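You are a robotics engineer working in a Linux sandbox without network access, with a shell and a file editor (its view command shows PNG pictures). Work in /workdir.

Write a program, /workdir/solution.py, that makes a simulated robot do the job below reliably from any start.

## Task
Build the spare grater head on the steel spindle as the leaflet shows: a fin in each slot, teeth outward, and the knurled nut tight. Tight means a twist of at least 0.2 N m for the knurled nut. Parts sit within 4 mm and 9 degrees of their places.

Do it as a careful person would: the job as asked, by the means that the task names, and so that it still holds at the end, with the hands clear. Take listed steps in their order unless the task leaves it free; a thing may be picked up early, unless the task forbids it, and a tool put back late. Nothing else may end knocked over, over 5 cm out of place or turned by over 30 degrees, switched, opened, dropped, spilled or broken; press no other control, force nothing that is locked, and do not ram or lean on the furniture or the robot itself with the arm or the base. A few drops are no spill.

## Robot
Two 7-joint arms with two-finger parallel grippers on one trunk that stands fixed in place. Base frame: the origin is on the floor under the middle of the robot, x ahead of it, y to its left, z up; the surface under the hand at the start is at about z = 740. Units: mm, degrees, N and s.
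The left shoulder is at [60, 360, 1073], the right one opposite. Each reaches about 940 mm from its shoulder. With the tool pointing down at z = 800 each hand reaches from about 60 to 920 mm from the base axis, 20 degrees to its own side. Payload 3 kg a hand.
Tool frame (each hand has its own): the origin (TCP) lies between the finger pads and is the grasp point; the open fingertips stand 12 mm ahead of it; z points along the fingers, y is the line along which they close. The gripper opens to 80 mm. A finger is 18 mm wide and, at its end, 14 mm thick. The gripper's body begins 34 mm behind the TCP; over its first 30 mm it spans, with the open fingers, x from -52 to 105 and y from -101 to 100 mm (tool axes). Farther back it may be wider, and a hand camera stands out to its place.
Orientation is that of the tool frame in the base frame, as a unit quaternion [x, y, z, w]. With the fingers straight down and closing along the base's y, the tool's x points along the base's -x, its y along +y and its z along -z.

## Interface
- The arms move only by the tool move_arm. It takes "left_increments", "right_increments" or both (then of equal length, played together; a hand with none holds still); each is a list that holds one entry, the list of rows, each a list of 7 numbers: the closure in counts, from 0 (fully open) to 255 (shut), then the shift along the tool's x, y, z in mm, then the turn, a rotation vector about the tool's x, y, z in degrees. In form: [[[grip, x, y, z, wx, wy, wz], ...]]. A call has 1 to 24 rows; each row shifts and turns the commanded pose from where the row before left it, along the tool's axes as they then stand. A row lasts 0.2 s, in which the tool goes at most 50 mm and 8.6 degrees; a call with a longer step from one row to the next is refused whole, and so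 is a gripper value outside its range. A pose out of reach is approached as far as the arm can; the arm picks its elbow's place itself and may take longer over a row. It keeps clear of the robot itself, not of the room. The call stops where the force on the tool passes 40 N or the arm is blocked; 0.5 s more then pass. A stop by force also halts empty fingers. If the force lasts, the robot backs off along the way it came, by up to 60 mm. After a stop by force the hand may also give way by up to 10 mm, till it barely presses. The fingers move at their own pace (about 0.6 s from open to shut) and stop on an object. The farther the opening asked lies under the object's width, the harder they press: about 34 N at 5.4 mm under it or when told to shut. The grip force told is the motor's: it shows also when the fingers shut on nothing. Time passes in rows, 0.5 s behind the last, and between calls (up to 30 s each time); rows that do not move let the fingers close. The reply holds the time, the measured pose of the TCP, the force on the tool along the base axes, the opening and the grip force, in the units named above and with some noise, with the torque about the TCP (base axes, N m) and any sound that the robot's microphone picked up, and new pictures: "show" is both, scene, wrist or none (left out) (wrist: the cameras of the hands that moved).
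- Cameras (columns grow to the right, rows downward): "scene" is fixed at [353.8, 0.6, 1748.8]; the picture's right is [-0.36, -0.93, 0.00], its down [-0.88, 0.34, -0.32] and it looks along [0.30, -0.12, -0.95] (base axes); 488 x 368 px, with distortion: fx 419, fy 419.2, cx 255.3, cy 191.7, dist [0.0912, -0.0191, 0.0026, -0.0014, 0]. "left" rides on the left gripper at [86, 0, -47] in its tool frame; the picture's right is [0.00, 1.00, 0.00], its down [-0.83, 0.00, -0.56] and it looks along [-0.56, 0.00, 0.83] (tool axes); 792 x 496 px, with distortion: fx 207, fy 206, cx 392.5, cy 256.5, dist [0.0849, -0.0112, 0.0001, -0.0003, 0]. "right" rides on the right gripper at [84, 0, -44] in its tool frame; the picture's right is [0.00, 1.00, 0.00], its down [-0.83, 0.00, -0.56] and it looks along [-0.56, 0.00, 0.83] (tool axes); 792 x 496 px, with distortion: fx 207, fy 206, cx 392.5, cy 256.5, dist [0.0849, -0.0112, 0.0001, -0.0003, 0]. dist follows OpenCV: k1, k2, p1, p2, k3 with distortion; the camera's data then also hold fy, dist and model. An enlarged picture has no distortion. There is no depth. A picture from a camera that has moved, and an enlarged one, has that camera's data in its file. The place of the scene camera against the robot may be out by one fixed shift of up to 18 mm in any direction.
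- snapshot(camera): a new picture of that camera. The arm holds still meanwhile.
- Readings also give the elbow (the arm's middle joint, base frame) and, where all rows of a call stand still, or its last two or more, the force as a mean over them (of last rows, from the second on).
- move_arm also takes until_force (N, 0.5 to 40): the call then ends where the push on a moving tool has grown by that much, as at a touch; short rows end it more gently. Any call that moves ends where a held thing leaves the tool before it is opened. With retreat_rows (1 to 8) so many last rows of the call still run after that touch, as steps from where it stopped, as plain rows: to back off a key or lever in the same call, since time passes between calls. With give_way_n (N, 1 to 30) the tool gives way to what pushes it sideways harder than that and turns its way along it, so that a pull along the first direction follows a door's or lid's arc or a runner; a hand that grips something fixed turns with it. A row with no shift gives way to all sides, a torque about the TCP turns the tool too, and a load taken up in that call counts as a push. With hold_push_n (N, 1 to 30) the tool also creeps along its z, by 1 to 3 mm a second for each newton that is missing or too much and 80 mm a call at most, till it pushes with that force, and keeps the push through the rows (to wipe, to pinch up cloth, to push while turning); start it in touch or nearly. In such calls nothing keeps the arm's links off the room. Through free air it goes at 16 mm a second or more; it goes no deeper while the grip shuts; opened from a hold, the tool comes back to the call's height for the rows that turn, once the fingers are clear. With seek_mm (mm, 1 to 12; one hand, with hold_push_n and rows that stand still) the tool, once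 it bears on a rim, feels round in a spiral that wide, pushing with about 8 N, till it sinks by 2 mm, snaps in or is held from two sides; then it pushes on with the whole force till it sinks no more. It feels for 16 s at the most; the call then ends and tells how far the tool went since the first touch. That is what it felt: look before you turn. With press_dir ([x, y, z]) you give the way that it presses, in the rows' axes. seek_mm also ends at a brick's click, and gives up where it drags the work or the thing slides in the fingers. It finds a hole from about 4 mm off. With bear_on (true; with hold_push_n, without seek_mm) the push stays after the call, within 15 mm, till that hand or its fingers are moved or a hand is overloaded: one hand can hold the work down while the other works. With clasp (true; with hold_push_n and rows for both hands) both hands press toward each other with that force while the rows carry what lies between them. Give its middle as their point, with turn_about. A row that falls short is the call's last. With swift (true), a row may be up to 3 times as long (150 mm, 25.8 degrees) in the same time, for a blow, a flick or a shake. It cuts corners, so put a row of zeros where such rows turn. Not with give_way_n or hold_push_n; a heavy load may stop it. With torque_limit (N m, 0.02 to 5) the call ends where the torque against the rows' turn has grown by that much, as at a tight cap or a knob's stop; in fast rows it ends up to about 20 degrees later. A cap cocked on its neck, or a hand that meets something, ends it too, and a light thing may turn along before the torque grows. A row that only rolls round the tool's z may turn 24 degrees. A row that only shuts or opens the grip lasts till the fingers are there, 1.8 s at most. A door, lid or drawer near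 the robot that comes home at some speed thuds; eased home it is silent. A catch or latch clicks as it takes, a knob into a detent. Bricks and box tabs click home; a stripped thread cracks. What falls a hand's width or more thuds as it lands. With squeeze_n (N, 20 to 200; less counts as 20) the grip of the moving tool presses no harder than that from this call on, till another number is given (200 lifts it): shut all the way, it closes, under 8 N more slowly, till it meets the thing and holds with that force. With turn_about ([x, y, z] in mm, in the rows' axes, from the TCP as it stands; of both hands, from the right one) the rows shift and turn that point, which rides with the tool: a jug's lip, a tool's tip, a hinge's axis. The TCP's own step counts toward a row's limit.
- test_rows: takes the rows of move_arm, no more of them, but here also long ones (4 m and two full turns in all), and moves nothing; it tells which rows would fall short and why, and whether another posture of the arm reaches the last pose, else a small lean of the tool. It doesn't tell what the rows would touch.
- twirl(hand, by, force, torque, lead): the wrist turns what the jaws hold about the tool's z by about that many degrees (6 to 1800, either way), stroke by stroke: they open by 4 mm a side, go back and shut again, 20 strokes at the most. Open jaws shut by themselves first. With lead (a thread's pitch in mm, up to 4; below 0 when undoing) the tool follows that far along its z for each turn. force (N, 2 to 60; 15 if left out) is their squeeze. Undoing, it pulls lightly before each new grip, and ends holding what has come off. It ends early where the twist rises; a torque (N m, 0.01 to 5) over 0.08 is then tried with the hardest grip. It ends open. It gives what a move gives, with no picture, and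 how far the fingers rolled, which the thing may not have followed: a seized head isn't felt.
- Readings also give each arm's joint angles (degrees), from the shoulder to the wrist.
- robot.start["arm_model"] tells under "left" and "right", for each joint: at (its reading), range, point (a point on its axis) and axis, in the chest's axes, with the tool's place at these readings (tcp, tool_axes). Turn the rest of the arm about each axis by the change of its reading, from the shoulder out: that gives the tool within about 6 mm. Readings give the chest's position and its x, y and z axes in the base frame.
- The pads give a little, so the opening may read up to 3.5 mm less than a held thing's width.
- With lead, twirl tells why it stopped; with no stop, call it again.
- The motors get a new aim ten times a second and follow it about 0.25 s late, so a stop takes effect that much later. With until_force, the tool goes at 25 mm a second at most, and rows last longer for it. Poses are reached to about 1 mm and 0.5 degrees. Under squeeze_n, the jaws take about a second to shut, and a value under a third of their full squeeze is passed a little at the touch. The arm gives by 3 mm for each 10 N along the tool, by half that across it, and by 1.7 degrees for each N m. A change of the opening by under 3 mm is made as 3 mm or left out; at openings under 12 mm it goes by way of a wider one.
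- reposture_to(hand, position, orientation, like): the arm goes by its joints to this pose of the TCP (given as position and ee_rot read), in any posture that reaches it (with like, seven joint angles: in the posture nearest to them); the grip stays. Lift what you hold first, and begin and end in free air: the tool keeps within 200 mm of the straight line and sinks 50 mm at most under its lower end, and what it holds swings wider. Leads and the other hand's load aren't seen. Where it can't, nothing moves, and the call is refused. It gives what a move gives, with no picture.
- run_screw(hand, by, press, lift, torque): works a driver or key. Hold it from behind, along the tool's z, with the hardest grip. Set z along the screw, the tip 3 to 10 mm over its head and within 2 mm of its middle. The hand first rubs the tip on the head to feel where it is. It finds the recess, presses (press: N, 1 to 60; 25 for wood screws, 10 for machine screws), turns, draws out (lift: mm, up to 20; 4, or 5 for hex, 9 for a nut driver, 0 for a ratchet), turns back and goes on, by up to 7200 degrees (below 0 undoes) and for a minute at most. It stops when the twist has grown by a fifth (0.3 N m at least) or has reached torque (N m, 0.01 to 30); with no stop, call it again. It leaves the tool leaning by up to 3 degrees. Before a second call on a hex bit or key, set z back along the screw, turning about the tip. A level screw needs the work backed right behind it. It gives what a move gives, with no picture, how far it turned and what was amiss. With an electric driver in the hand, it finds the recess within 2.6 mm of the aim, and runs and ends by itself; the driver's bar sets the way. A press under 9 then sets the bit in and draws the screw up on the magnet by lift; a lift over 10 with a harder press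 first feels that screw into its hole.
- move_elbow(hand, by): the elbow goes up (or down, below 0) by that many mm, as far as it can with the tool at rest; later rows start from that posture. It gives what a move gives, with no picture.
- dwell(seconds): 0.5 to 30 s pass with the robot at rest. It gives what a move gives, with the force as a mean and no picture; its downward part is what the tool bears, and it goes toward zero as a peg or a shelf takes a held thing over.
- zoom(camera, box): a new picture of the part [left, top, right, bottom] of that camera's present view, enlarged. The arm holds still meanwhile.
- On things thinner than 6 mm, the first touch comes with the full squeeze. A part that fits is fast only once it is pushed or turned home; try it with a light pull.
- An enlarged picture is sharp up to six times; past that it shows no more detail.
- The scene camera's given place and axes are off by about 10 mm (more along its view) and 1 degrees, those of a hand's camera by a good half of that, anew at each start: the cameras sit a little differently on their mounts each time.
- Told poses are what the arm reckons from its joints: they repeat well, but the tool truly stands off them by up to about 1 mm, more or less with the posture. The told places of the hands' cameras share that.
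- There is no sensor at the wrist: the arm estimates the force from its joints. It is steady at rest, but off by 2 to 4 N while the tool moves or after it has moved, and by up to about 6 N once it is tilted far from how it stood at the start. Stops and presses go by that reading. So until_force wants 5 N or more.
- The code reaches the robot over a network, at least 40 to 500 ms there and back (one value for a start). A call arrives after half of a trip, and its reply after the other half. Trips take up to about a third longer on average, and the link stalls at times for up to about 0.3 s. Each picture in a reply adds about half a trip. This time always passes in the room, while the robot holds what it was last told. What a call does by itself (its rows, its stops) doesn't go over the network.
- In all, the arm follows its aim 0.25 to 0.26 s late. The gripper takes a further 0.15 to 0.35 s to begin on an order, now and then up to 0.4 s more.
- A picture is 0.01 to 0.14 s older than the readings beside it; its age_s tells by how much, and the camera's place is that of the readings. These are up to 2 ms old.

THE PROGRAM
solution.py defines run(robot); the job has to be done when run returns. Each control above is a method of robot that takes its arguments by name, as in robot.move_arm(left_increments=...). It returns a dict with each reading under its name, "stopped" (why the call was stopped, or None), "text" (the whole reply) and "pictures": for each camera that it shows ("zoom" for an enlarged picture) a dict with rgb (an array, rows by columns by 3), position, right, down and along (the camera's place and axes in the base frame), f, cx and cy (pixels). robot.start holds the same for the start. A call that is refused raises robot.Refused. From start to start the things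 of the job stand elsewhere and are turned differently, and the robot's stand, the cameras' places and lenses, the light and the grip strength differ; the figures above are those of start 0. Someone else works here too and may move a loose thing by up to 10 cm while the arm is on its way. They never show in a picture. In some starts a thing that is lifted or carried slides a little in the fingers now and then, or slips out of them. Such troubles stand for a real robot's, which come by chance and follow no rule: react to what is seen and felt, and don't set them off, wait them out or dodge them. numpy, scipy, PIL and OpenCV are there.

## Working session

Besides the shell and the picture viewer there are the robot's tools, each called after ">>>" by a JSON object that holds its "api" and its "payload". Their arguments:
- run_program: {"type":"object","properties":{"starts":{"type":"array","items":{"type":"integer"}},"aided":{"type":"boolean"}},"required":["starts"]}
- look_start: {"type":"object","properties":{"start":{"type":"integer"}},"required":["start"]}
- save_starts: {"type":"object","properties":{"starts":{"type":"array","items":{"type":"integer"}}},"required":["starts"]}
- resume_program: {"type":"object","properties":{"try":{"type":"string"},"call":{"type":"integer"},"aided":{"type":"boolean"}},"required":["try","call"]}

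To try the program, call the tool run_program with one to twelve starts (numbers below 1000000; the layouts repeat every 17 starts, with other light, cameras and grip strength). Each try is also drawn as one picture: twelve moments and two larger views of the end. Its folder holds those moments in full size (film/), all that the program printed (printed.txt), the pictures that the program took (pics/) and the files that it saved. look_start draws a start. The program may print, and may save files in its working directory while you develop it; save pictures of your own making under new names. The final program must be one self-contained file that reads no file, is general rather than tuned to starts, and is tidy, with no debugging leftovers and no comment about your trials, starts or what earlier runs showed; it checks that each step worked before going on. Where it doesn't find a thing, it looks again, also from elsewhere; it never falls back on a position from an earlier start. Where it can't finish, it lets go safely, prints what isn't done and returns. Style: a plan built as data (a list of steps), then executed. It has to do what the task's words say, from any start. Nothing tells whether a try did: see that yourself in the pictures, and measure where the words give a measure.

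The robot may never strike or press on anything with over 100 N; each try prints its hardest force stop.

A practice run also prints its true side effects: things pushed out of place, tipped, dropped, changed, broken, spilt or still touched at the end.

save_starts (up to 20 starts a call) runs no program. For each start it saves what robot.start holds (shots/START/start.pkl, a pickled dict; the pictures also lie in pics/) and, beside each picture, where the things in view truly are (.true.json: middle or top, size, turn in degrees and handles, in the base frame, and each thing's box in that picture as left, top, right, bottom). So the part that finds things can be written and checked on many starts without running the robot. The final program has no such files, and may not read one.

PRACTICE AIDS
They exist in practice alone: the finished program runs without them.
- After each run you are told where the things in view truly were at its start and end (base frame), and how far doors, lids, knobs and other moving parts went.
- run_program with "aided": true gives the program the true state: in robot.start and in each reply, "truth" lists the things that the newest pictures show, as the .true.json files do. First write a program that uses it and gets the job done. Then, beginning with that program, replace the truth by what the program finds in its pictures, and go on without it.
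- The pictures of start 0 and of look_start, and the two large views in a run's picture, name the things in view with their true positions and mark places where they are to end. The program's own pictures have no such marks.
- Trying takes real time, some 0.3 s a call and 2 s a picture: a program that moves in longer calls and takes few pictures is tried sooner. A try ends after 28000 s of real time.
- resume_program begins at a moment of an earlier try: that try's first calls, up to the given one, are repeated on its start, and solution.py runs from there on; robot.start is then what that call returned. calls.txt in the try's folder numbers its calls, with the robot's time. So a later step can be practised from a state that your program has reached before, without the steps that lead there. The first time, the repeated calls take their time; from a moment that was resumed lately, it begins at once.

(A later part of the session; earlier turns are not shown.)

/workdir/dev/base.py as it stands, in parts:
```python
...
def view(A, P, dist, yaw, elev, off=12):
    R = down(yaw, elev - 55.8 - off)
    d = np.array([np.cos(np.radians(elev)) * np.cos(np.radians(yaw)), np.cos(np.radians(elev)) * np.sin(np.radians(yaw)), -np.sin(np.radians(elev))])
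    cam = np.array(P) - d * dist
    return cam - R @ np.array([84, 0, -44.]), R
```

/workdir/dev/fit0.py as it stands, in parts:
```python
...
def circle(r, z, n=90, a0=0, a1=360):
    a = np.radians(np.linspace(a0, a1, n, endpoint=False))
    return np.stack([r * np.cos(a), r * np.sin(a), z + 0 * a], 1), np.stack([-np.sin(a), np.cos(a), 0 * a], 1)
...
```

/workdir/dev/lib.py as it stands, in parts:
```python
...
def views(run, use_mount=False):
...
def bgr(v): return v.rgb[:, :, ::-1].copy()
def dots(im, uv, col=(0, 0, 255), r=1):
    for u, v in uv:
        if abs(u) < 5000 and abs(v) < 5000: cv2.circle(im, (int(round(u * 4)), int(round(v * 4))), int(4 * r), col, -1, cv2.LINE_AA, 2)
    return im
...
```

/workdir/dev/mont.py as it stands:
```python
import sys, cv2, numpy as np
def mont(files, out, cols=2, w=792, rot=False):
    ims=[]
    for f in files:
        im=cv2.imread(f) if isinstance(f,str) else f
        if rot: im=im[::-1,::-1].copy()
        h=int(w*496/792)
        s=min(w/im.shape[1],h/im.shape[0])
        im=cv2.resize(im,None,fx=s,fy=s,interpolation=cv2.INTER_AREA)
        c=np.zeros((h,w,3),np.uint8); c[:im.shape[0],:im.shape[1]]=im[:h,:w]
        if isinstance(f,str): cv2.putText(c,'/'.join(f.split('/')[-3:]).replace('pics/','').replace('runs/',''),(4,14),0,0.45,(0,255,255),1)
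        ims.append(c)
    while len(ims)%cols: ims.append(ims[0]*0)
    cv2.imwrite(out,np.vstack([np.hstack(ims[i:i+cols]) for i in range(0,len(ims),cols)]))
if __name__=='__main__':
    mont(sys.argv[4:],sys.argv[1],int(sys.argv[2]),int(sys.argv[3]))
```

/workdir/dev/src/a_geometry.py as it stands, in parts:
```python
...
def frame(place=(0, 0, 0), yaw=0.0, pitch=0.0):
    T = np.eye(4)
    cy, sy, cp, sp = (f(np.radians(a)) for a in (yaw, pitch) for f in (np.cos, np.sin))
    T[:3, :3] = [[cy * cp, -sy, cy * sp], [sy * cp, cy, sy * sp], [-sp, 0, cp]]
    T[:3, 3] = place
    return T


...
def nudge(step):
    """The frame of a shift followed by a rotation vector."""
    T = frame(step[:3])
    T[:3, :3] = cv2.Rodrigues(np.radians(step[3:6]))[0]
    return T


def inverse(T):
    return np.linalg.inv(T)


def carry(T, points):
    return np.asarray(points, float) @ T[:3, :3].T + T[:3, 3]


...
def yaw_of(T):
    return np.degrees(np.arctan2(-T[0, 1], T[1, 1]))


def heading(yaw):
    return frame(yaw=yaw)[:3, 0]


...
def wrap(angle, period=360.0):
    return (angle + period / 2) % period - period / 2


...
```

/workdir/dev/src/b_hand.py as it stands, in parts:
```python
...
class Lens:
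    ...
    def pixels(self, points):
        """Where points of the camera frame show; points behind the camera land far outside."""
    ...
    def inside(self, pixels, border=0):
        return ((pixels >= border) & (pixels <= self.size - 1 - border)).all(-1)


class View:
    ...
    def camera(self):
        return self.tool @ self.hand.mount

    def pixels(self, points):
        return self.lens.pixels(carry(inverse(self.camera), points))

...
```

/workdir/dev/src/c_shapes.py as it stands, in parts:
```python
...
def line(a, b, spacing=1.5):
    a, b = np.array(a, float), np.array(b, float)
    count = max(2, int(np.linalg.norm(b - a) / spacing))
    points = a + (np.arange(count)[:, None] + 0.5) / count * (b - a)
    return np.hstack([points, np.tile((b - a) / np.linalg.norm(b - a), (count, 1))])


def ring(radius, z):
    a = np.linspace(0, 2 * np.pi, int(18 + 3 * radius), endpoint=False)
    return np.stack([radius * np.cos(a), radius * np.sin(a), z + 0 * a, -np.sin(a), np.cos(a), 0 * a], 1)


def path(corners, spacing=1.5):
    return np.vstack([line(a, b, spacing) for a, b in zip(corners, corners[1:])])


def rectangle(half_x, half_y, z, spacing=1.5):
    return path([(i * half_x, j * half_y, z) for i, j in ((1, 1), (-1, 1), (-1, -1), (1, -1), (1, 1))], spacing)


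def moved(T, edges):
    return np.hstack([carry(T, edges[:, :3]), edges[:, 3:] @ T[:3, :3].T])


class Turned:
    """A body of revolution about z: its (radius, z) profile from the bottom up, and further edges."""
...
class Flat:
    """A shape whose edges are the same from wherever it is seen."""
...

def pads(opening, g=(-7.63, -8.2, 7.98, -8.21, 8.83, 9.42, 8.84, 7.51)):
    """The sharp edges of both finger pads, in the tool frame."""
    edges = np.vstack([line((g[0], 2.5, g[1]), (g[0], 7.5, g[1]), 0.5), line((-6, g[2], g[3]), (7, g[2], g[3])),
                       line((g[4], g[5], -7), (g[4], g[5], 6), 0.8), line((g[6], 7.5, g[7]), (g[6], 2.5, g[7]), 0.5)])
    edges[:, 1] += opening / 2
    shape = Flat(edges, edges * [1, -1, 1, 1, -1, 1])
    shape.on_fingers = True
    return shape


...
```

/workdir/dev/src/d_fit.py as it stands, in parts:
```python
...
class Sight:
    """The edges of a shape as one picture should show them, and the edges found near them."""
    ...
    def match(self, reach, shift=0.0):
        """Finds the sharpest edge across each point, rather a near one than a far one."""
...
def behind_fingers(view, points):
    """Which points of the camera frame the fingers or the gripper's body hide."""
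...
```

```bash
cd /workdir; python3 - <<'EOF'
s=open('/workdir/dev/src/c_shapes.py').read()
a=s.index("def pads(")
s=s[:a]+'''def pads(opening):
    """The sharp edges of both finger pads, in the tool frame."""
    edges = np.vstack([line((-8.7, 2.5, -6.6), (-8.7, 7.5, -6.6), 0.5), line((-6, 8.02, -7), (7, 8.02, -7)),
                       line((8.77, 9.4, -6), (8.77, 9.4, 6), 0.8), line((6.75, 7.5, 10.1), (6.75, 2.5, 10.1), 0.5)])
    edges[:, 1] += opening / 2
    shape = Flat(edges, edges * [1, -1, 1, 1, -1, 1])
    shape.on_fingers = True
    return shape


SLOT_EDGES = path([(14, 1.23, 14), (23.7, 1.23, 14), (23.7, -1.23, 14), (14, -1.23, 14)])
STAND = Turned([(13.9, 11.6), (13.9, 43.9), (4.5, 44), (4.5, 64), (12, 64.05), (12, 68.1)], rectangle(39.95, 39.95, 10.6, 3))
PLATE = Turned([(29, 0), (29, 4)], ring(7.4, 4))
HUB = Turned([(28, 0), (28, 14)], rectangle(5.57, 5.57, 14), *(moved(frame(yaw=a), SLOT_EDGES) for a in range(0, 360, 45)))
CAP = Turned([(20.5, 0), (20.5, 11), (11.5, 18)], ring(3.4, 18))
WASHER = Turned([(11, 0), (11, 2.5)], ring(3.4, 2.5))
NUT = Turned([(7.5, 0), (7.5, 3.49), (13.3, 3.5), (13.3, 15.5)])


'''
open('/workdir/dev/src/c_shapes.py','w').write(s)
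EOF
cat > dev/t8.py <<'EOF'
from lib import *
cal=pickle.load(open('tmp/cal2.pkl','rb'))
ims={}; acc={}
for st in (0,1,2,3,4,5,6,7,8,10,11,12):
    V,H,T=views(f'runs/013_start{st}')
    for side,h in H.items(): h.mount=frame([0,0,.4])@h.told_mount@nudge(cal[st,side][:6])
    for v in V:
        if v.tag not in ('hub','cap','nut','plate','washer'): continue
        sh=globals()[v.tag.upper()]; t=v.rec['truth']; c=np.r_[t['centre'][:2],t['foot_top_z'][0]]
        sc=lambda n:[(v,sh,inverse(v.camera)@frame(n[:3],n[3]))]
        n,q=fit(sc,np.r_[c,t['yaw']],[5,5,.01,3],hunt=40)
        s=Sight(*sc(n)[0]); s.match(8); X=sc(n)[0][2]
        r=np.hypot(*s.points[:,:2].T); z=s.points[:,2]
        rings=[tuple(p) for p in sh.profile]+[(np.hypot(*m[0,:2]),m[0,2]) for m in sh.marks[:1] if v.tag!='hub']
        lab=[(abs(r-a)<1e-4)&(abs(z-b)<1e-4) for a,b in rings]
        rad=s.points*[1,1,0]/r[:,None]
        def res(p):
            P=s.points+np.r_[p[:2],0]
            for k,l in enumerate(lab): P=P+l[:,None]*(rad*p[2+2*k]+[0,0,p[3+2*k]])
            return np.r_[s.weight*((v.lens.pixels(carry(X,P))-s.found)*s.across).sum(1),p[2:]*1.0,p[:2]*.1,p[3+2*(len(sh.profile)-1)]*100]
        p=least_squares(res,np.zeros(2+2*len(lab)),loss='soft_l1',f_scale=.7).x
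        e=carry(frame(n[:3],n[3]),np.r_[p[:2],0])-c; yaw=yaw_of(v.tool)
        acc.setdefault(v.tag,[]).append(np.r_[q,e@heading(yaw),e@heading(yaw+90),wrap(n[3]-t['yaw'],90),(p[2:].reshape(-1,2)+rings).ravel()])
        im=bgr(v); u=s.pixels.mean(0).astype(int); dots(im,s.pixels[::2],r=.7)
        hw=int(abs(s.pixels-u).max()*1.25); im=cv2.getRectSubPix(im,(int(hw*3.2),hw*2),(float(u[0]),float(u[1])))
        if st in (0,2,4,8): ims.setdefault(v.tag,[]).append(np.ascontiguousarray(im[::-1,::-1]))
for k,a in acc.items(): print(k,np.median(a,0),'\n   ',np.std(a,0),np.min(a,0)[0])
mont(sum(ims.values(),[]),'tmp/m.png',4,500)
EOF
export OMP_NUM_THREADS=1; python3 dev/t8.py
```

```text
hub [ 0.93 -0.62 -0.08  0.07 27.93  0.46 27.78 14.  ] 
    [0.06 0.75 0.6  0.22 0.11 0.1  0.08 0.  ] 0.7508090614886731
cap [ 0.67 -0.63 -0.27 -0.   20.56 -0.03 20.52 11.87 12.01 18.    3.16 18.  ] 
    [0.07 0.76 0.65 0.02 0.09 0.23 0.07 0.05 0.06 0.   0.08 0.02] 0.4413145539906103
nut [ 0.71 -0.62  0.04 -0.01  7.5  -0.    7.5   3.49 13.56  4.44 13.54 15.5 ] 
    [0.06 0.71 0.69 0.05 0.   0.   0.   0.   0.05 0.32 0.2  0.  ] 0.5631067961165048
plate [ 0.89  0.5   0.47  0.01 28.32 -1.68 29.15  4.    7.52  4.01] 
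    [0.07 0.64 0.54 0.15 0.08 0.08 0.06 0.   0.04 0.01] 0.7
washer [ 0.96 -0.02 -0.02  0.06 10.78  1.88 11.06  2.5   3.37  2.48] 
    [0.01 0.65 0.4  0.17 0.03 0.11 0.03 0.   0.03 0.01] 0.9545454545454546
```

View /workdir/tmp/m.png

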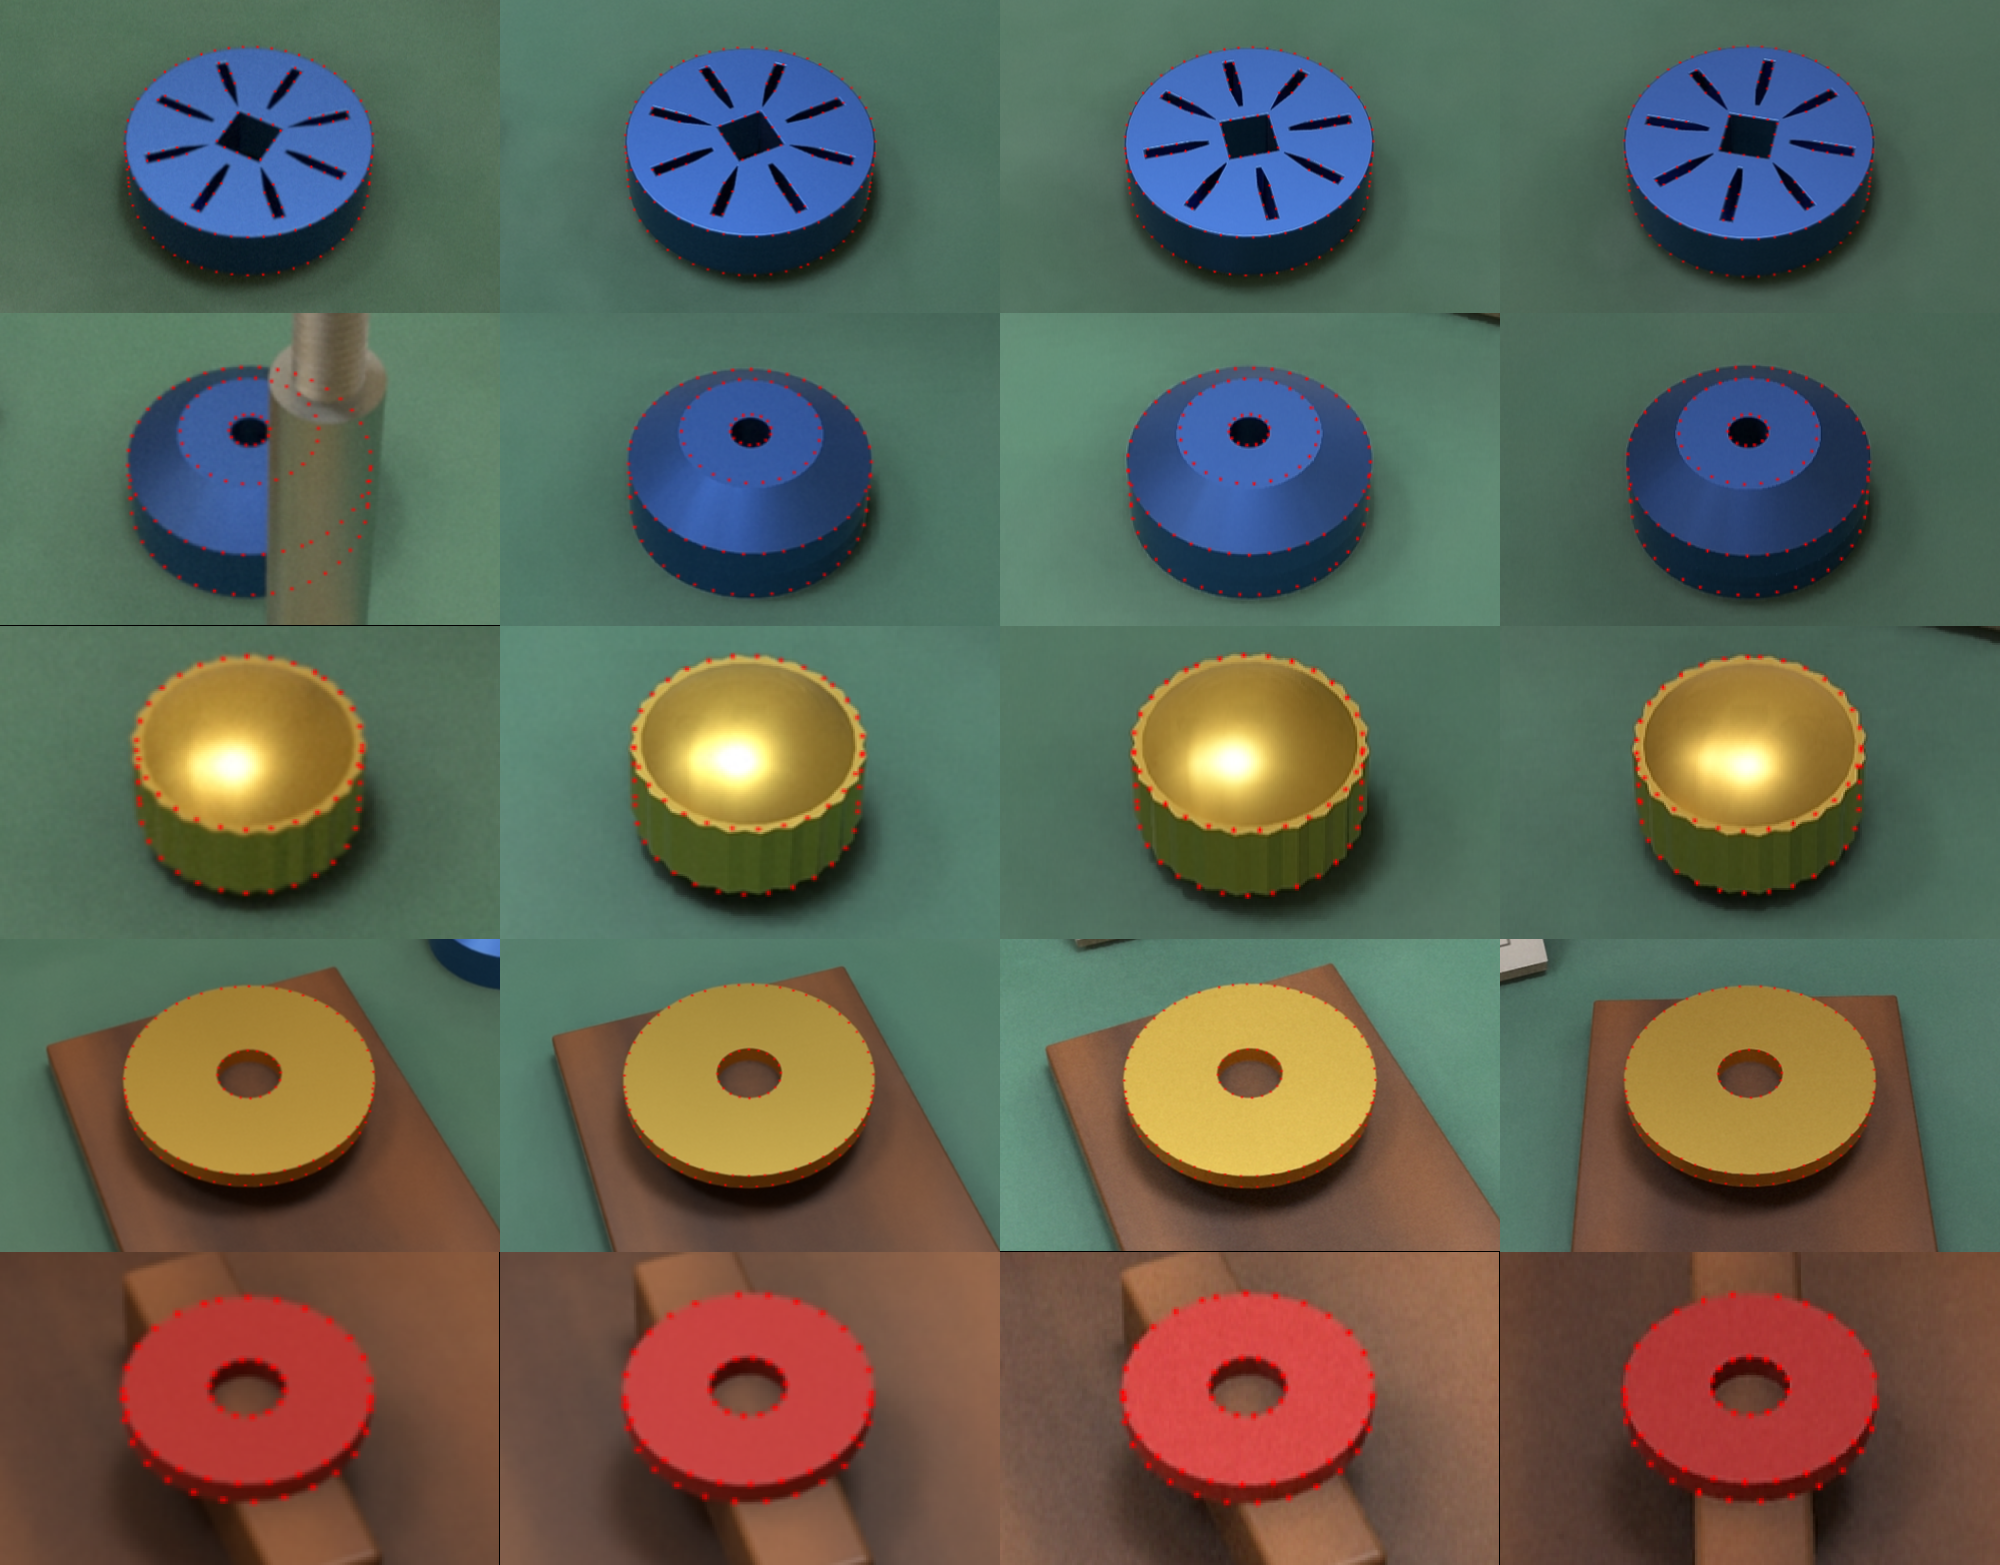

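```bash
cd /workdir; python3 - <<'EOF'
s=open('/workdir/dev/src/c_shapes.py').read()
s=s.replace("PLATE = Turned([(29, 0), (29, 4)], ring(7.4, 4))","PLATE = Turned([(29.05, 0), (29.05, 4)], ring(7.5, 4))")
s=s.replace("HUB = Turned([(28, 0), (28, 14)]","HUB = Turned([(27.95, 0.4), (27.8, 14)]")
s=s.replace("[(20.5, 0), (20.5, 11), (11.5, 18)], ring(3.4, 18)","[(20.5, 0), (20.5, 11.9), (12, 18)], ring(3.2, 18)")
s=s.replace("ring(3.4, 2.5)","ring(3.35, 2.5)")
s=s.replace("[(7.5, 0), (7.5, 3.49), (13.3, 3.5), (13.3, 15.5)]","[(7.5, 0), (7.5, 4.2), (13.5, 4.25), (13.5, 15.5)]")
open('/workdir/dev/src/c_shapes.py','w').write(s)
EOF
cat > dev/t9.py <<'EOF'
from lib import *
cal=pickle.load(open('tmp/cal2.pkl','rb'))
X,Y=np.meshgrid(np.arange(250,1050,2.),np.arange(-620,460,2.),indexing='ij')
ims=[]; plot=np.full((900,1200,3),255,np.uint8); st_={}
for st in (0,1,2,3,4,5,6,7,8,10,11,12):
    V,H,T=views(f'runs/013_start{st}')
    for side,h in H.items(): h.mount=frame([0,0,.4])@h.told_mount@nudge(cal[st,side][:6])
    for v in V:
        if v.tag!='survey': continue
        P=np.stack([X,Y,0*X+745],-1).reshape(-1,3); uv=v.pixels(P).reshape(*X.shape,2).astype(np.float32)
        im=cv2.remap(bgr(v),uv,None,cv2.INTER_LINEAR); hid=behind_fingers(v,carry(inverse(v.camera),P)).reshape(X.shape)
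        im[hid]=im[hid]//2+np.uint8([60,0,60])
        if st in (1,11,7): ims.append(np.ascontiguousarray(im[::-1,::-1]))
        L=np.log(im[:,:,::-1].astype(float)+8); ch=L[...,[0,2]]-L[...,[1]]
        ok=~hid&v.lens.inside(uv)&(X<750)&(abs(Y)<400); t0=np.median(ch[ok],0)
        st_.setdefault('t0',[]).append(t0)
        def samp(name,pts):
            pts=np.array(pts,float); u=v.pixels(pts); g=v.lens.inside(u,2)&~behind_fingers(v,carry(inverse(v.camera),pts))
            if g.sum():
                c=np.log(v.rgb[np.rint(u[g,1]).astype(int),np.rint(u[g,0]).astype(int)].astype(float)+8); st_.setdefault(name,[]).extend(c[:,[0,2]]-c[:,[1]]-t0)
        rr=lambda n,r,z:[np.r_[T[n]['centre'][:2],z]+r*heading(a) for a in range(0,360,20)]
        samp('hub',rr('slotted hub',25,754)); samp('cap',rr('nose cap',14,756)); samp('nut',rr('knurled nut',8,757)); samp('plate',rr('brass back plate',20,762)); samp('washer',rr('fibre washer',7,760))
        samp('foot',rr('steel spindle',32,752))
        if 'washer rest' in T: samp('rest',carry(frame(np.r_[T['washer rest']['centre'][:2],748],T['washer rest']['yaw']),[[a,b,0] for a in (-34,34) for b in range(-60,61,15)]))
        if 'fin holder' in T: samp('holder',carry(frame(np.r_[T['fin holder']['centre'][:2],754],T['fin holder']['yaw']),[[a,b,0] for a in range(-150,151,15) for b in (-18,18)]))
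        samp('table',[[x,y,740] for x in (270,300,330) for y in range(-400,400,40)]+[[x,-430,740] for x in range(300,750,30)])
cols=dict(hub=(255,0,0),cap=(255,150,0),nut=(0,160,200),plate=(0,220,220),washer=(0,0,255),foot=(200,0,200),holder=(255,130,255),rest=(30,60,110),table=(0,160,0))
px=lambda c:(int(400+c[0]*350),int(450-c[1]*300))
for k in np.arange(-1,2.1,.5): cv2.line(plot,px((k,-2)),px((k,2)),(220,220,220)); cv2.line(plot,px((-2,k-.5)),px((3,k-.5)),(220,220,220))
for k,c in cols.items():
    for p in st_[k]: cv2.circle(plot,px(p),1,c,-1)
    print(k,np.percentile(st_[k],[5,25,50,75,95],axis=0).T.ravel())
print(np.min(st_['t0'],0),np.max(st_['t0'],0))
cv2.imwrite('tmp/p.png',plot)
mont(ims,'tmp/m.png',4,500)
EOF
export OMP_NUM_THREADS=1; python3 dev/t9.py
```

```text
hub [-0.15 -0.12 -0.09 -0.07 -0.04  0.4   0.53  0.59  0.64  0.69]
cap [-0.27 -0.17 -0.13 -0.1  -0.02  0.31  0.56  0.63  0.68  0.73]
nut [ 0.35  0.43  0.49  0.52  0.55 -0.8  -0.71 -0.6  -0.44 -0.18]
plate [ 0.31  0.39  0.45  0.48  0.5  -0.62 -0.59 -0.53 -0.42 -0.25]
washer [1.06 1.14 1.19 1.22 1.26 0.03 0.08 0.1  0.11 0.13]
foot [ 0.28  0.42  0.44  0.47  0.5  -0.26 -0.19 -0.14 -0.11  0.16]
holder [ 0.4   0.43  0.45  0.48  0.52 -0.28 -0.21 -0.16 -0.1  -0.05]
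rest [ 0.45  0.56  0.6   0.63  0.67 -0.42 -0.13 -0.08 -0.03  0.03]
table [-0.05 -0.02 -0.    0.02  0.45 -0.27 -0.05 -0.02 -0.    0.02]
[-0.35 -0.26] [-0.24 -0.1 ]
```

View /workdir/tmp/m.png

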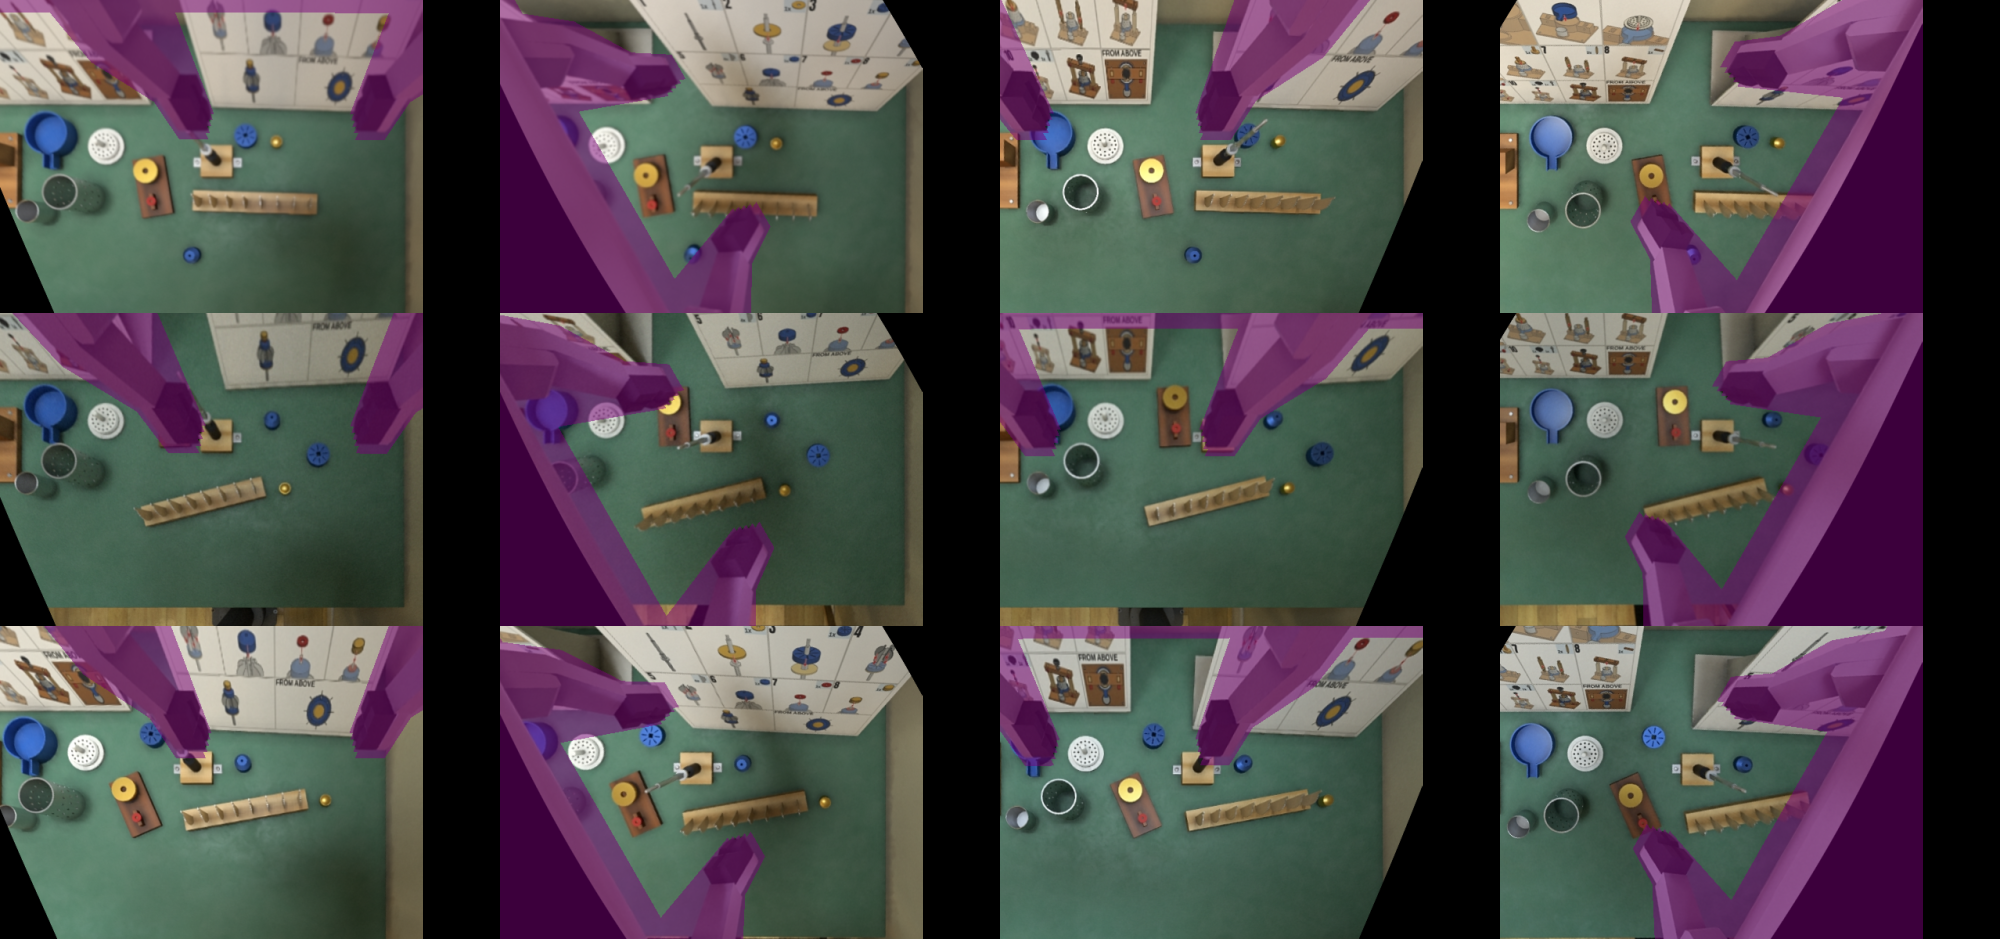

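```bash
cd /workdir; cat > dev/src/e_map.py <<'EOF'
# ---------------------------------------------------------------- the table from above

CELL, CORNER, CELLS = 2.0, np.array([250.0, -640.0]), (400, 540)
GRID = CORNER + CELL * np.stack(np.indices(CELLS), -1)

# log(red / green) and log(blue / green), counted from the table's own
COLOURS = {'table': (0, 0), 'blue': (-0.11, 0.62), 'gold': (0.47, -0.56), 'red': (1.19, 0.1),
           'pine': (0.45, -0.16), 'walnut': (0.62, -0.06), 'white': (0.3, 0.15)}


def chroma(rgb):
    logs = np.log(rgb.astype(np.float32) + 8)
    return logs[..., [0, 2]] - logs[..., [1]]


def box(half_x, half_y, x=0.0):
    return np.array([(x + i * half_x, j * half_y, 0) for i, j in ((1, 1), (-1, 1), (-1, -1), (1, -1))], float)


def disc(radius):
    return ring(radius, 0)[:, :3]


def paint(image, points, value, corner=CORNER):
    cells = np.rint((points[:, 1::-1] - corner[::-1]) / CELL * 16).astype(np.int32)
    return cv2.fillConvexPoly(image, cv2.convexHull(cells), value, shift=4)


def kernel(radius):
    steps = np.arange(-int(radius / CELL), int(radius / CELL) + 1)
    return (np.hypot(steps, steps[:, None]) <= radius / CELL + 0.3).astype(np.uint8)


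class TopView:
    """A wide picture laid out on the table, with a colour name's index for each cell."""

    def __init__(self, view, table):
        self.eye, self.level = view.camera[:3, 3], table + 10
        points = carry(inverse(view.camera), np.dstack([GRID, np.full(CELLS, self.level)]).reshape(-1, 3))
        pixels = view.lens.pixels(points).reshape(*CELLS, 2).astype(np.float32)
        hidden = cv2.dilate(behind_fingers(view, points).reshape(CELLS).astype(np.uint8), kernel(8))
        self.seen = view.lens.inside(pixels, 2) & (hidden == 0)
        rgb = cv2.GaussianBlur(cv2.remap(view.rgb, pixels, None, cv2.INTER_LINEAR), (0, 0), 0.7)
        tint = chroma(rgb)
        tint -= np.median(tint[self.seen & (tint[..., 0] < -0.1) & (tint[..., 1] < 0.1)], 0)
        self.colour = np.argmin([((tint - c) ** 2).sum(-1) for c in COLOURS.values()], 0)
        light = np.log(rgb.mean(-1) + 8)
        self.busy = (self.colour > 0) | (abs(light - cv2.GaussianBlur(light, (0, 0), 3)) > 0.1)

    def past(self, blocks, margin):
        """The cells that are seen and not covered by these blocks."""
        covered = np.zeros(CELLS, np.uint8)
        for foot, top in blocks:
            stretch = (self.eye[2] - self.level) / max(self.eye[2] - top, 50)
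            paint(covered, np.vstack([foot, self.eye + (foot - self.eye) * stretch]), 1)
        return self.seen & (cv2.dilate(covered, kernel(margin)) == 0)


def likely_places(tops, blocks, outline, colours, yaws=(0,)):
    """Where a patch of this outline and these colours stands out, as (x, y, yaw), the best first."""
    seen = [top.past(blocks, 2) for top in tops]

    def share(names):
        wanted = [list(COLOURS).index(name) for name in names]
        return (sum(s & np.isin(top.colour, wanted) for s, top in zip(seen, tops)) / np.maximum(sum(seen), 1)).astype(np.float32)

    own, foreign = share(colours), share([*colours, 'white'])
    half = int(np.linalg.norm(outline, axis=1).max() / CELL) + 9
    scores = []
    for yaw in yaws:
        patch = paint(np.zeros((2 * half + 1,) * 2, np.uint8), carry(frame(yaw=yaw), outline), 1, -np.full(2, half * CELL))
        band = cv2.dilate(patch, kernel(14)) - cv2.dilate(patch, kernel(4))
        scores.append(cv2.filter2D(own, -1, patch / patch.sum()) - cv2.filter2D(foreign, -1, band / band.sum()))
    best, turn = np.max(scores, 0), np.argmax(scores, 0)
    peaks = np.argwhere((best > 0.25) & (best >= cv2.dilate(best, kernel(20))))
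    return [(*GRID[i, j], yaws[turn[i, j]], best[i, j]) for i, j in sorted(peaks, key=lambda p: -best[tuple(p)])]


def clutter_heights(tops, blocks, table):
    """A height for each cell that is neither bare table nor a known block.

    Unknown things count as cup-high at their near edge and as rising away from the robot, as the
    leaflets do.
    """
    busy = np.any([top.busy & top.past(blocks, 14) for top in tops], 0).astype(np.uint8)
    busy = cv2.morphologyEx(busy, cv2.MORPH_OPEN, np.ones((2, 2), np.uint8))
    busy = cv2.morphologyEx(busy, cv2.MORPH_CLOSE, kernel(16)) > 0
    rows = np.arange(CELLS[0])[:, None]
    busy &= rows >= (~busy).argmax(0)
    depth = rows - np.maximum.accumulate(np.where(busy, -200, rows), 0)
    return (table + busy * (60 + 2.5 * CELL * depth)).astype(np.float32)


class Heights:
    """How high things stand on the table, widened by each of several margins."""
    MARGINS = (2, 4, 6, 10, 16)

    def __init__(self, clutter, blocks):
        heights = clutter
        for foot, top in blocks:
            heights = np.maximum(heights, paint(np.zeros(CELLS, np.float32), foot, float(top)))
        self.widened = np.stack([cv2.dilate(heights, kernel(m)) + m / 4 for m in self.MARGINS], -1)

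    def lift_needed(self, points):
        """For each margin, by how much the points have to rise to be clear."""
        cells = np.clip(np.rint((points[:, :2] - CORNER) / CELL).astype(int), 0, np.subtract(CELLS, 1))
        return (self.widened[cells[:, 0], cells[:, 1]] - points[:, 2:]).max(0)

    def clearance(self, points):
        return max([m for m, lift in zip(self.MARGINS, self.lift_needed(points)) if lift <= 0], default=0)


EOF
cat > dev/t10.py <<'EOF'
from lib import *
import time
cal=pickle.load(open('tmp/cal2.pkl','rb')); ims=[]
things={'steel spindle':(box(40,40),['pine'],range(-45,45,5)),'fin holder':(box(25,155),['pine'],range(90,270,2)),'washer rest':(box(75,40),['walnut','gold','red'],range(-90,90,4)),
 'brass back plate':(disc(29),['gold'],(0,)),'slotted hub':(disc(28),['blue'],(0,)),'nose cap':(disc(21),['blue'],(0,)),'fibre washer':(disc(11),['red'],(0,)),'knurled nut':(disc(14),['gold'],(0,))}
for st in (0,1,2,3,4,5,6,7,8,10,11,12):
    V,H,T=views(f'runs/013_start{st}'); t=time.time()
    for side,h in H.items(): h.mount=frame([0,0,.4])@h.told_mount@nudge(cal[st,side][:6])
    tops=[TopView(v,740) for v in V if v.tag=='survey']; o=f'{st:2d}'; blocks=[]
    for n,(ol,c,y) in things.items():
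        P=likely_places(tops,[],ol,c,y); e=np.hypot(*(np.array(P[0][:2])-T[n]['centre'][:2])) if n in T else -1
        o+=' | %s %4.1f %.2f %.2f'%(n.split()[-1][:3],e,P[0][3],P[1][3] if len(P)>1 else 0)
        F=frame([*P[0][:2],0],P[0][2]); blocks.append((carry(F,ol),{'steel spindle':752,'fin holder':754,'washer rest':748}.get(n,760)))
        if n=='steel spindle': blocks+=[(carry(F,box(16,68)),746),(carry(F,disc(14)),808),(carry(F,disc(6)),898)]
        if n=='fin holder': blocks+=[(carry(F@frame([0,38*k-133,0]),box(14,2,6.5)),800) for k in range(8)]
    print(o,round(time.time()-t,1))
    Hh=Heights(clutter_heights(tops,blocks,740),blocks).widened[...,0]
    im=cv2.applyColorMap(np.uint8(np.clip(np.sqrt((Hh-740.5)/300),0,1)*255),cv2.COLORMAP_TURBO)
    ims.append(np.ascontiguousarray(im[::-1,::-1]))
mont(ims,'tmp/m.png',4,500)
EOF
export OMP_NUM_THREADS=1; python3 dev/t10.py
```

```text
 0 | spi  1.4 0.69 0.54 | hol  2.2 0.94 0.38 | res  2.2 0.73 0.00 | pla  7.3 0.54 0.28 | hub  1.4 0.98 0.54 | cap  3.0 0.90 0.62 | was  2.2 0.80 0.00 | nut  1.4 0.62 0.49 6.2
 1 | spi  1.4 0.64 0.57 | hol  1.4 0.91 0.42 | res  2.2 0.75 0.00 | pla  2.8 0.66 0.28 | hub  1.0 0.89 0.54 | cap  1.0 0.90 0.54 | was  3.0 0.70 0.00 | nut  1.0 0.76 0.45 5.7
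 2 | spi  1.4 0.72 0.54 | hol  0.0 0.93 0.32 | res  1.4 0.82 0.26 | pla  5.7 0.79 0.28 | hub  1.0 0.99 0.53 | cap  3.0 0.87 0.64 | was  4.1 0.82 0.00 | nut  0.0 0.71 0.47 5.7
 3 | spi  1.4 0.72 0.53 | hol  3.0 0.95 0.40 | res  4.5 0.70 0.25 | pla  7.6 0.31 0.27 | hub  1.4 0.96 0.58 | cap  2.2 0.90 0.61 | was  3.0 0.70 0.00 | nut  1.4 0.64 0.48 6.2
 4 | spi  1.4 0.73 0.54 | hol  2.0 0.93 0.40 | res  2.2 0.77 0.00 | pla  4.1 0.57 0.00 | hub  1.0 0.96 0.55 | cap  2.0 0.91 0.64 | was  5.0 0.71 0.00 | nut  1.0 0.79 0.45 6.6
 5 | spi  1.4 0.73 0.55 | hol  1.4 0.92 0.35 | res  2.8 0.81 0.00 | pla  6.1 0.74 0.00 | hub  1.4 0.98 0.48 | cap  1.0 0.79 0.65 | was  5.0 0.76 0.00 | nut  1.0 0.67 0.44 6.6
 6 | spi  1.4 0.71 0.52 | hol  2.0 0.91 0.39 | res  2.2 0.84 0.00 | pla  7.2 0.77 0.00 | hub  0.0 0.96 0.54 | cap  1.4 0.89 0.65 | was  4.5 0.77 0.00 | nut  1.0 0.74 0.45 6.4
 7 | spi  1.4 0.67 0.52 | hol  1.4 0.92 0.37 | res  3.0 0.73 0.37 | pla  7.6 0.73 0.47 | hub  1.4 0.98 0.55 | cap  2.2 0.87 0.62 | was  2.2 0.80 0.00 | nut  2.2 0.81 0.54 6.8
 8 | spi  1.4 0.70 0.51 | hol  1.0 0.88 0.41 | res  1.0 0.79 0.33 | pla  4.1 0.59 0.39 | hub  1.4 0.96 0.56 | cap  2.0 0.89 0.61 | was  3.2 0.74 0.00 | nut  1.0 0.79 0.53 6.4
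10 | spi  1.4 0.65 0.51 | hol -1.0 0.89 0.41 | res  2.2 0.78 0.00 | pla  5.1 0.59 0.00 | hub  1.0 0.98 0.53 | cap  1.0 0.91 0.65 | was  2.0 0.68 0.00 | nut  1.0 0.45 0.43 6.5
11 | spi  1.4 0.74 0.53 | hol  2.2 0.93 0.39 | res  2.0 0.78 0.00 | pla  6.0 0.65 0.00 | hub  1.4 0.98 0.55 | cap  2.2 0.89 0.62 | was  4.5 0.62 0.00 | nut  1.4 0.84 0.47 6.5
12 | spi  3.2 0.65 0.52 | hol  2.2 0.85 0.40 | res  1.0 0.71 0.00 | pla  7.0 0.45 0.00 | hub  1.4 0.97 0.58 | cap  1.0 0.88 0.67 | was  1.0 0.81 0.00 | nut  2.2 0.67 0.38 6.2
```

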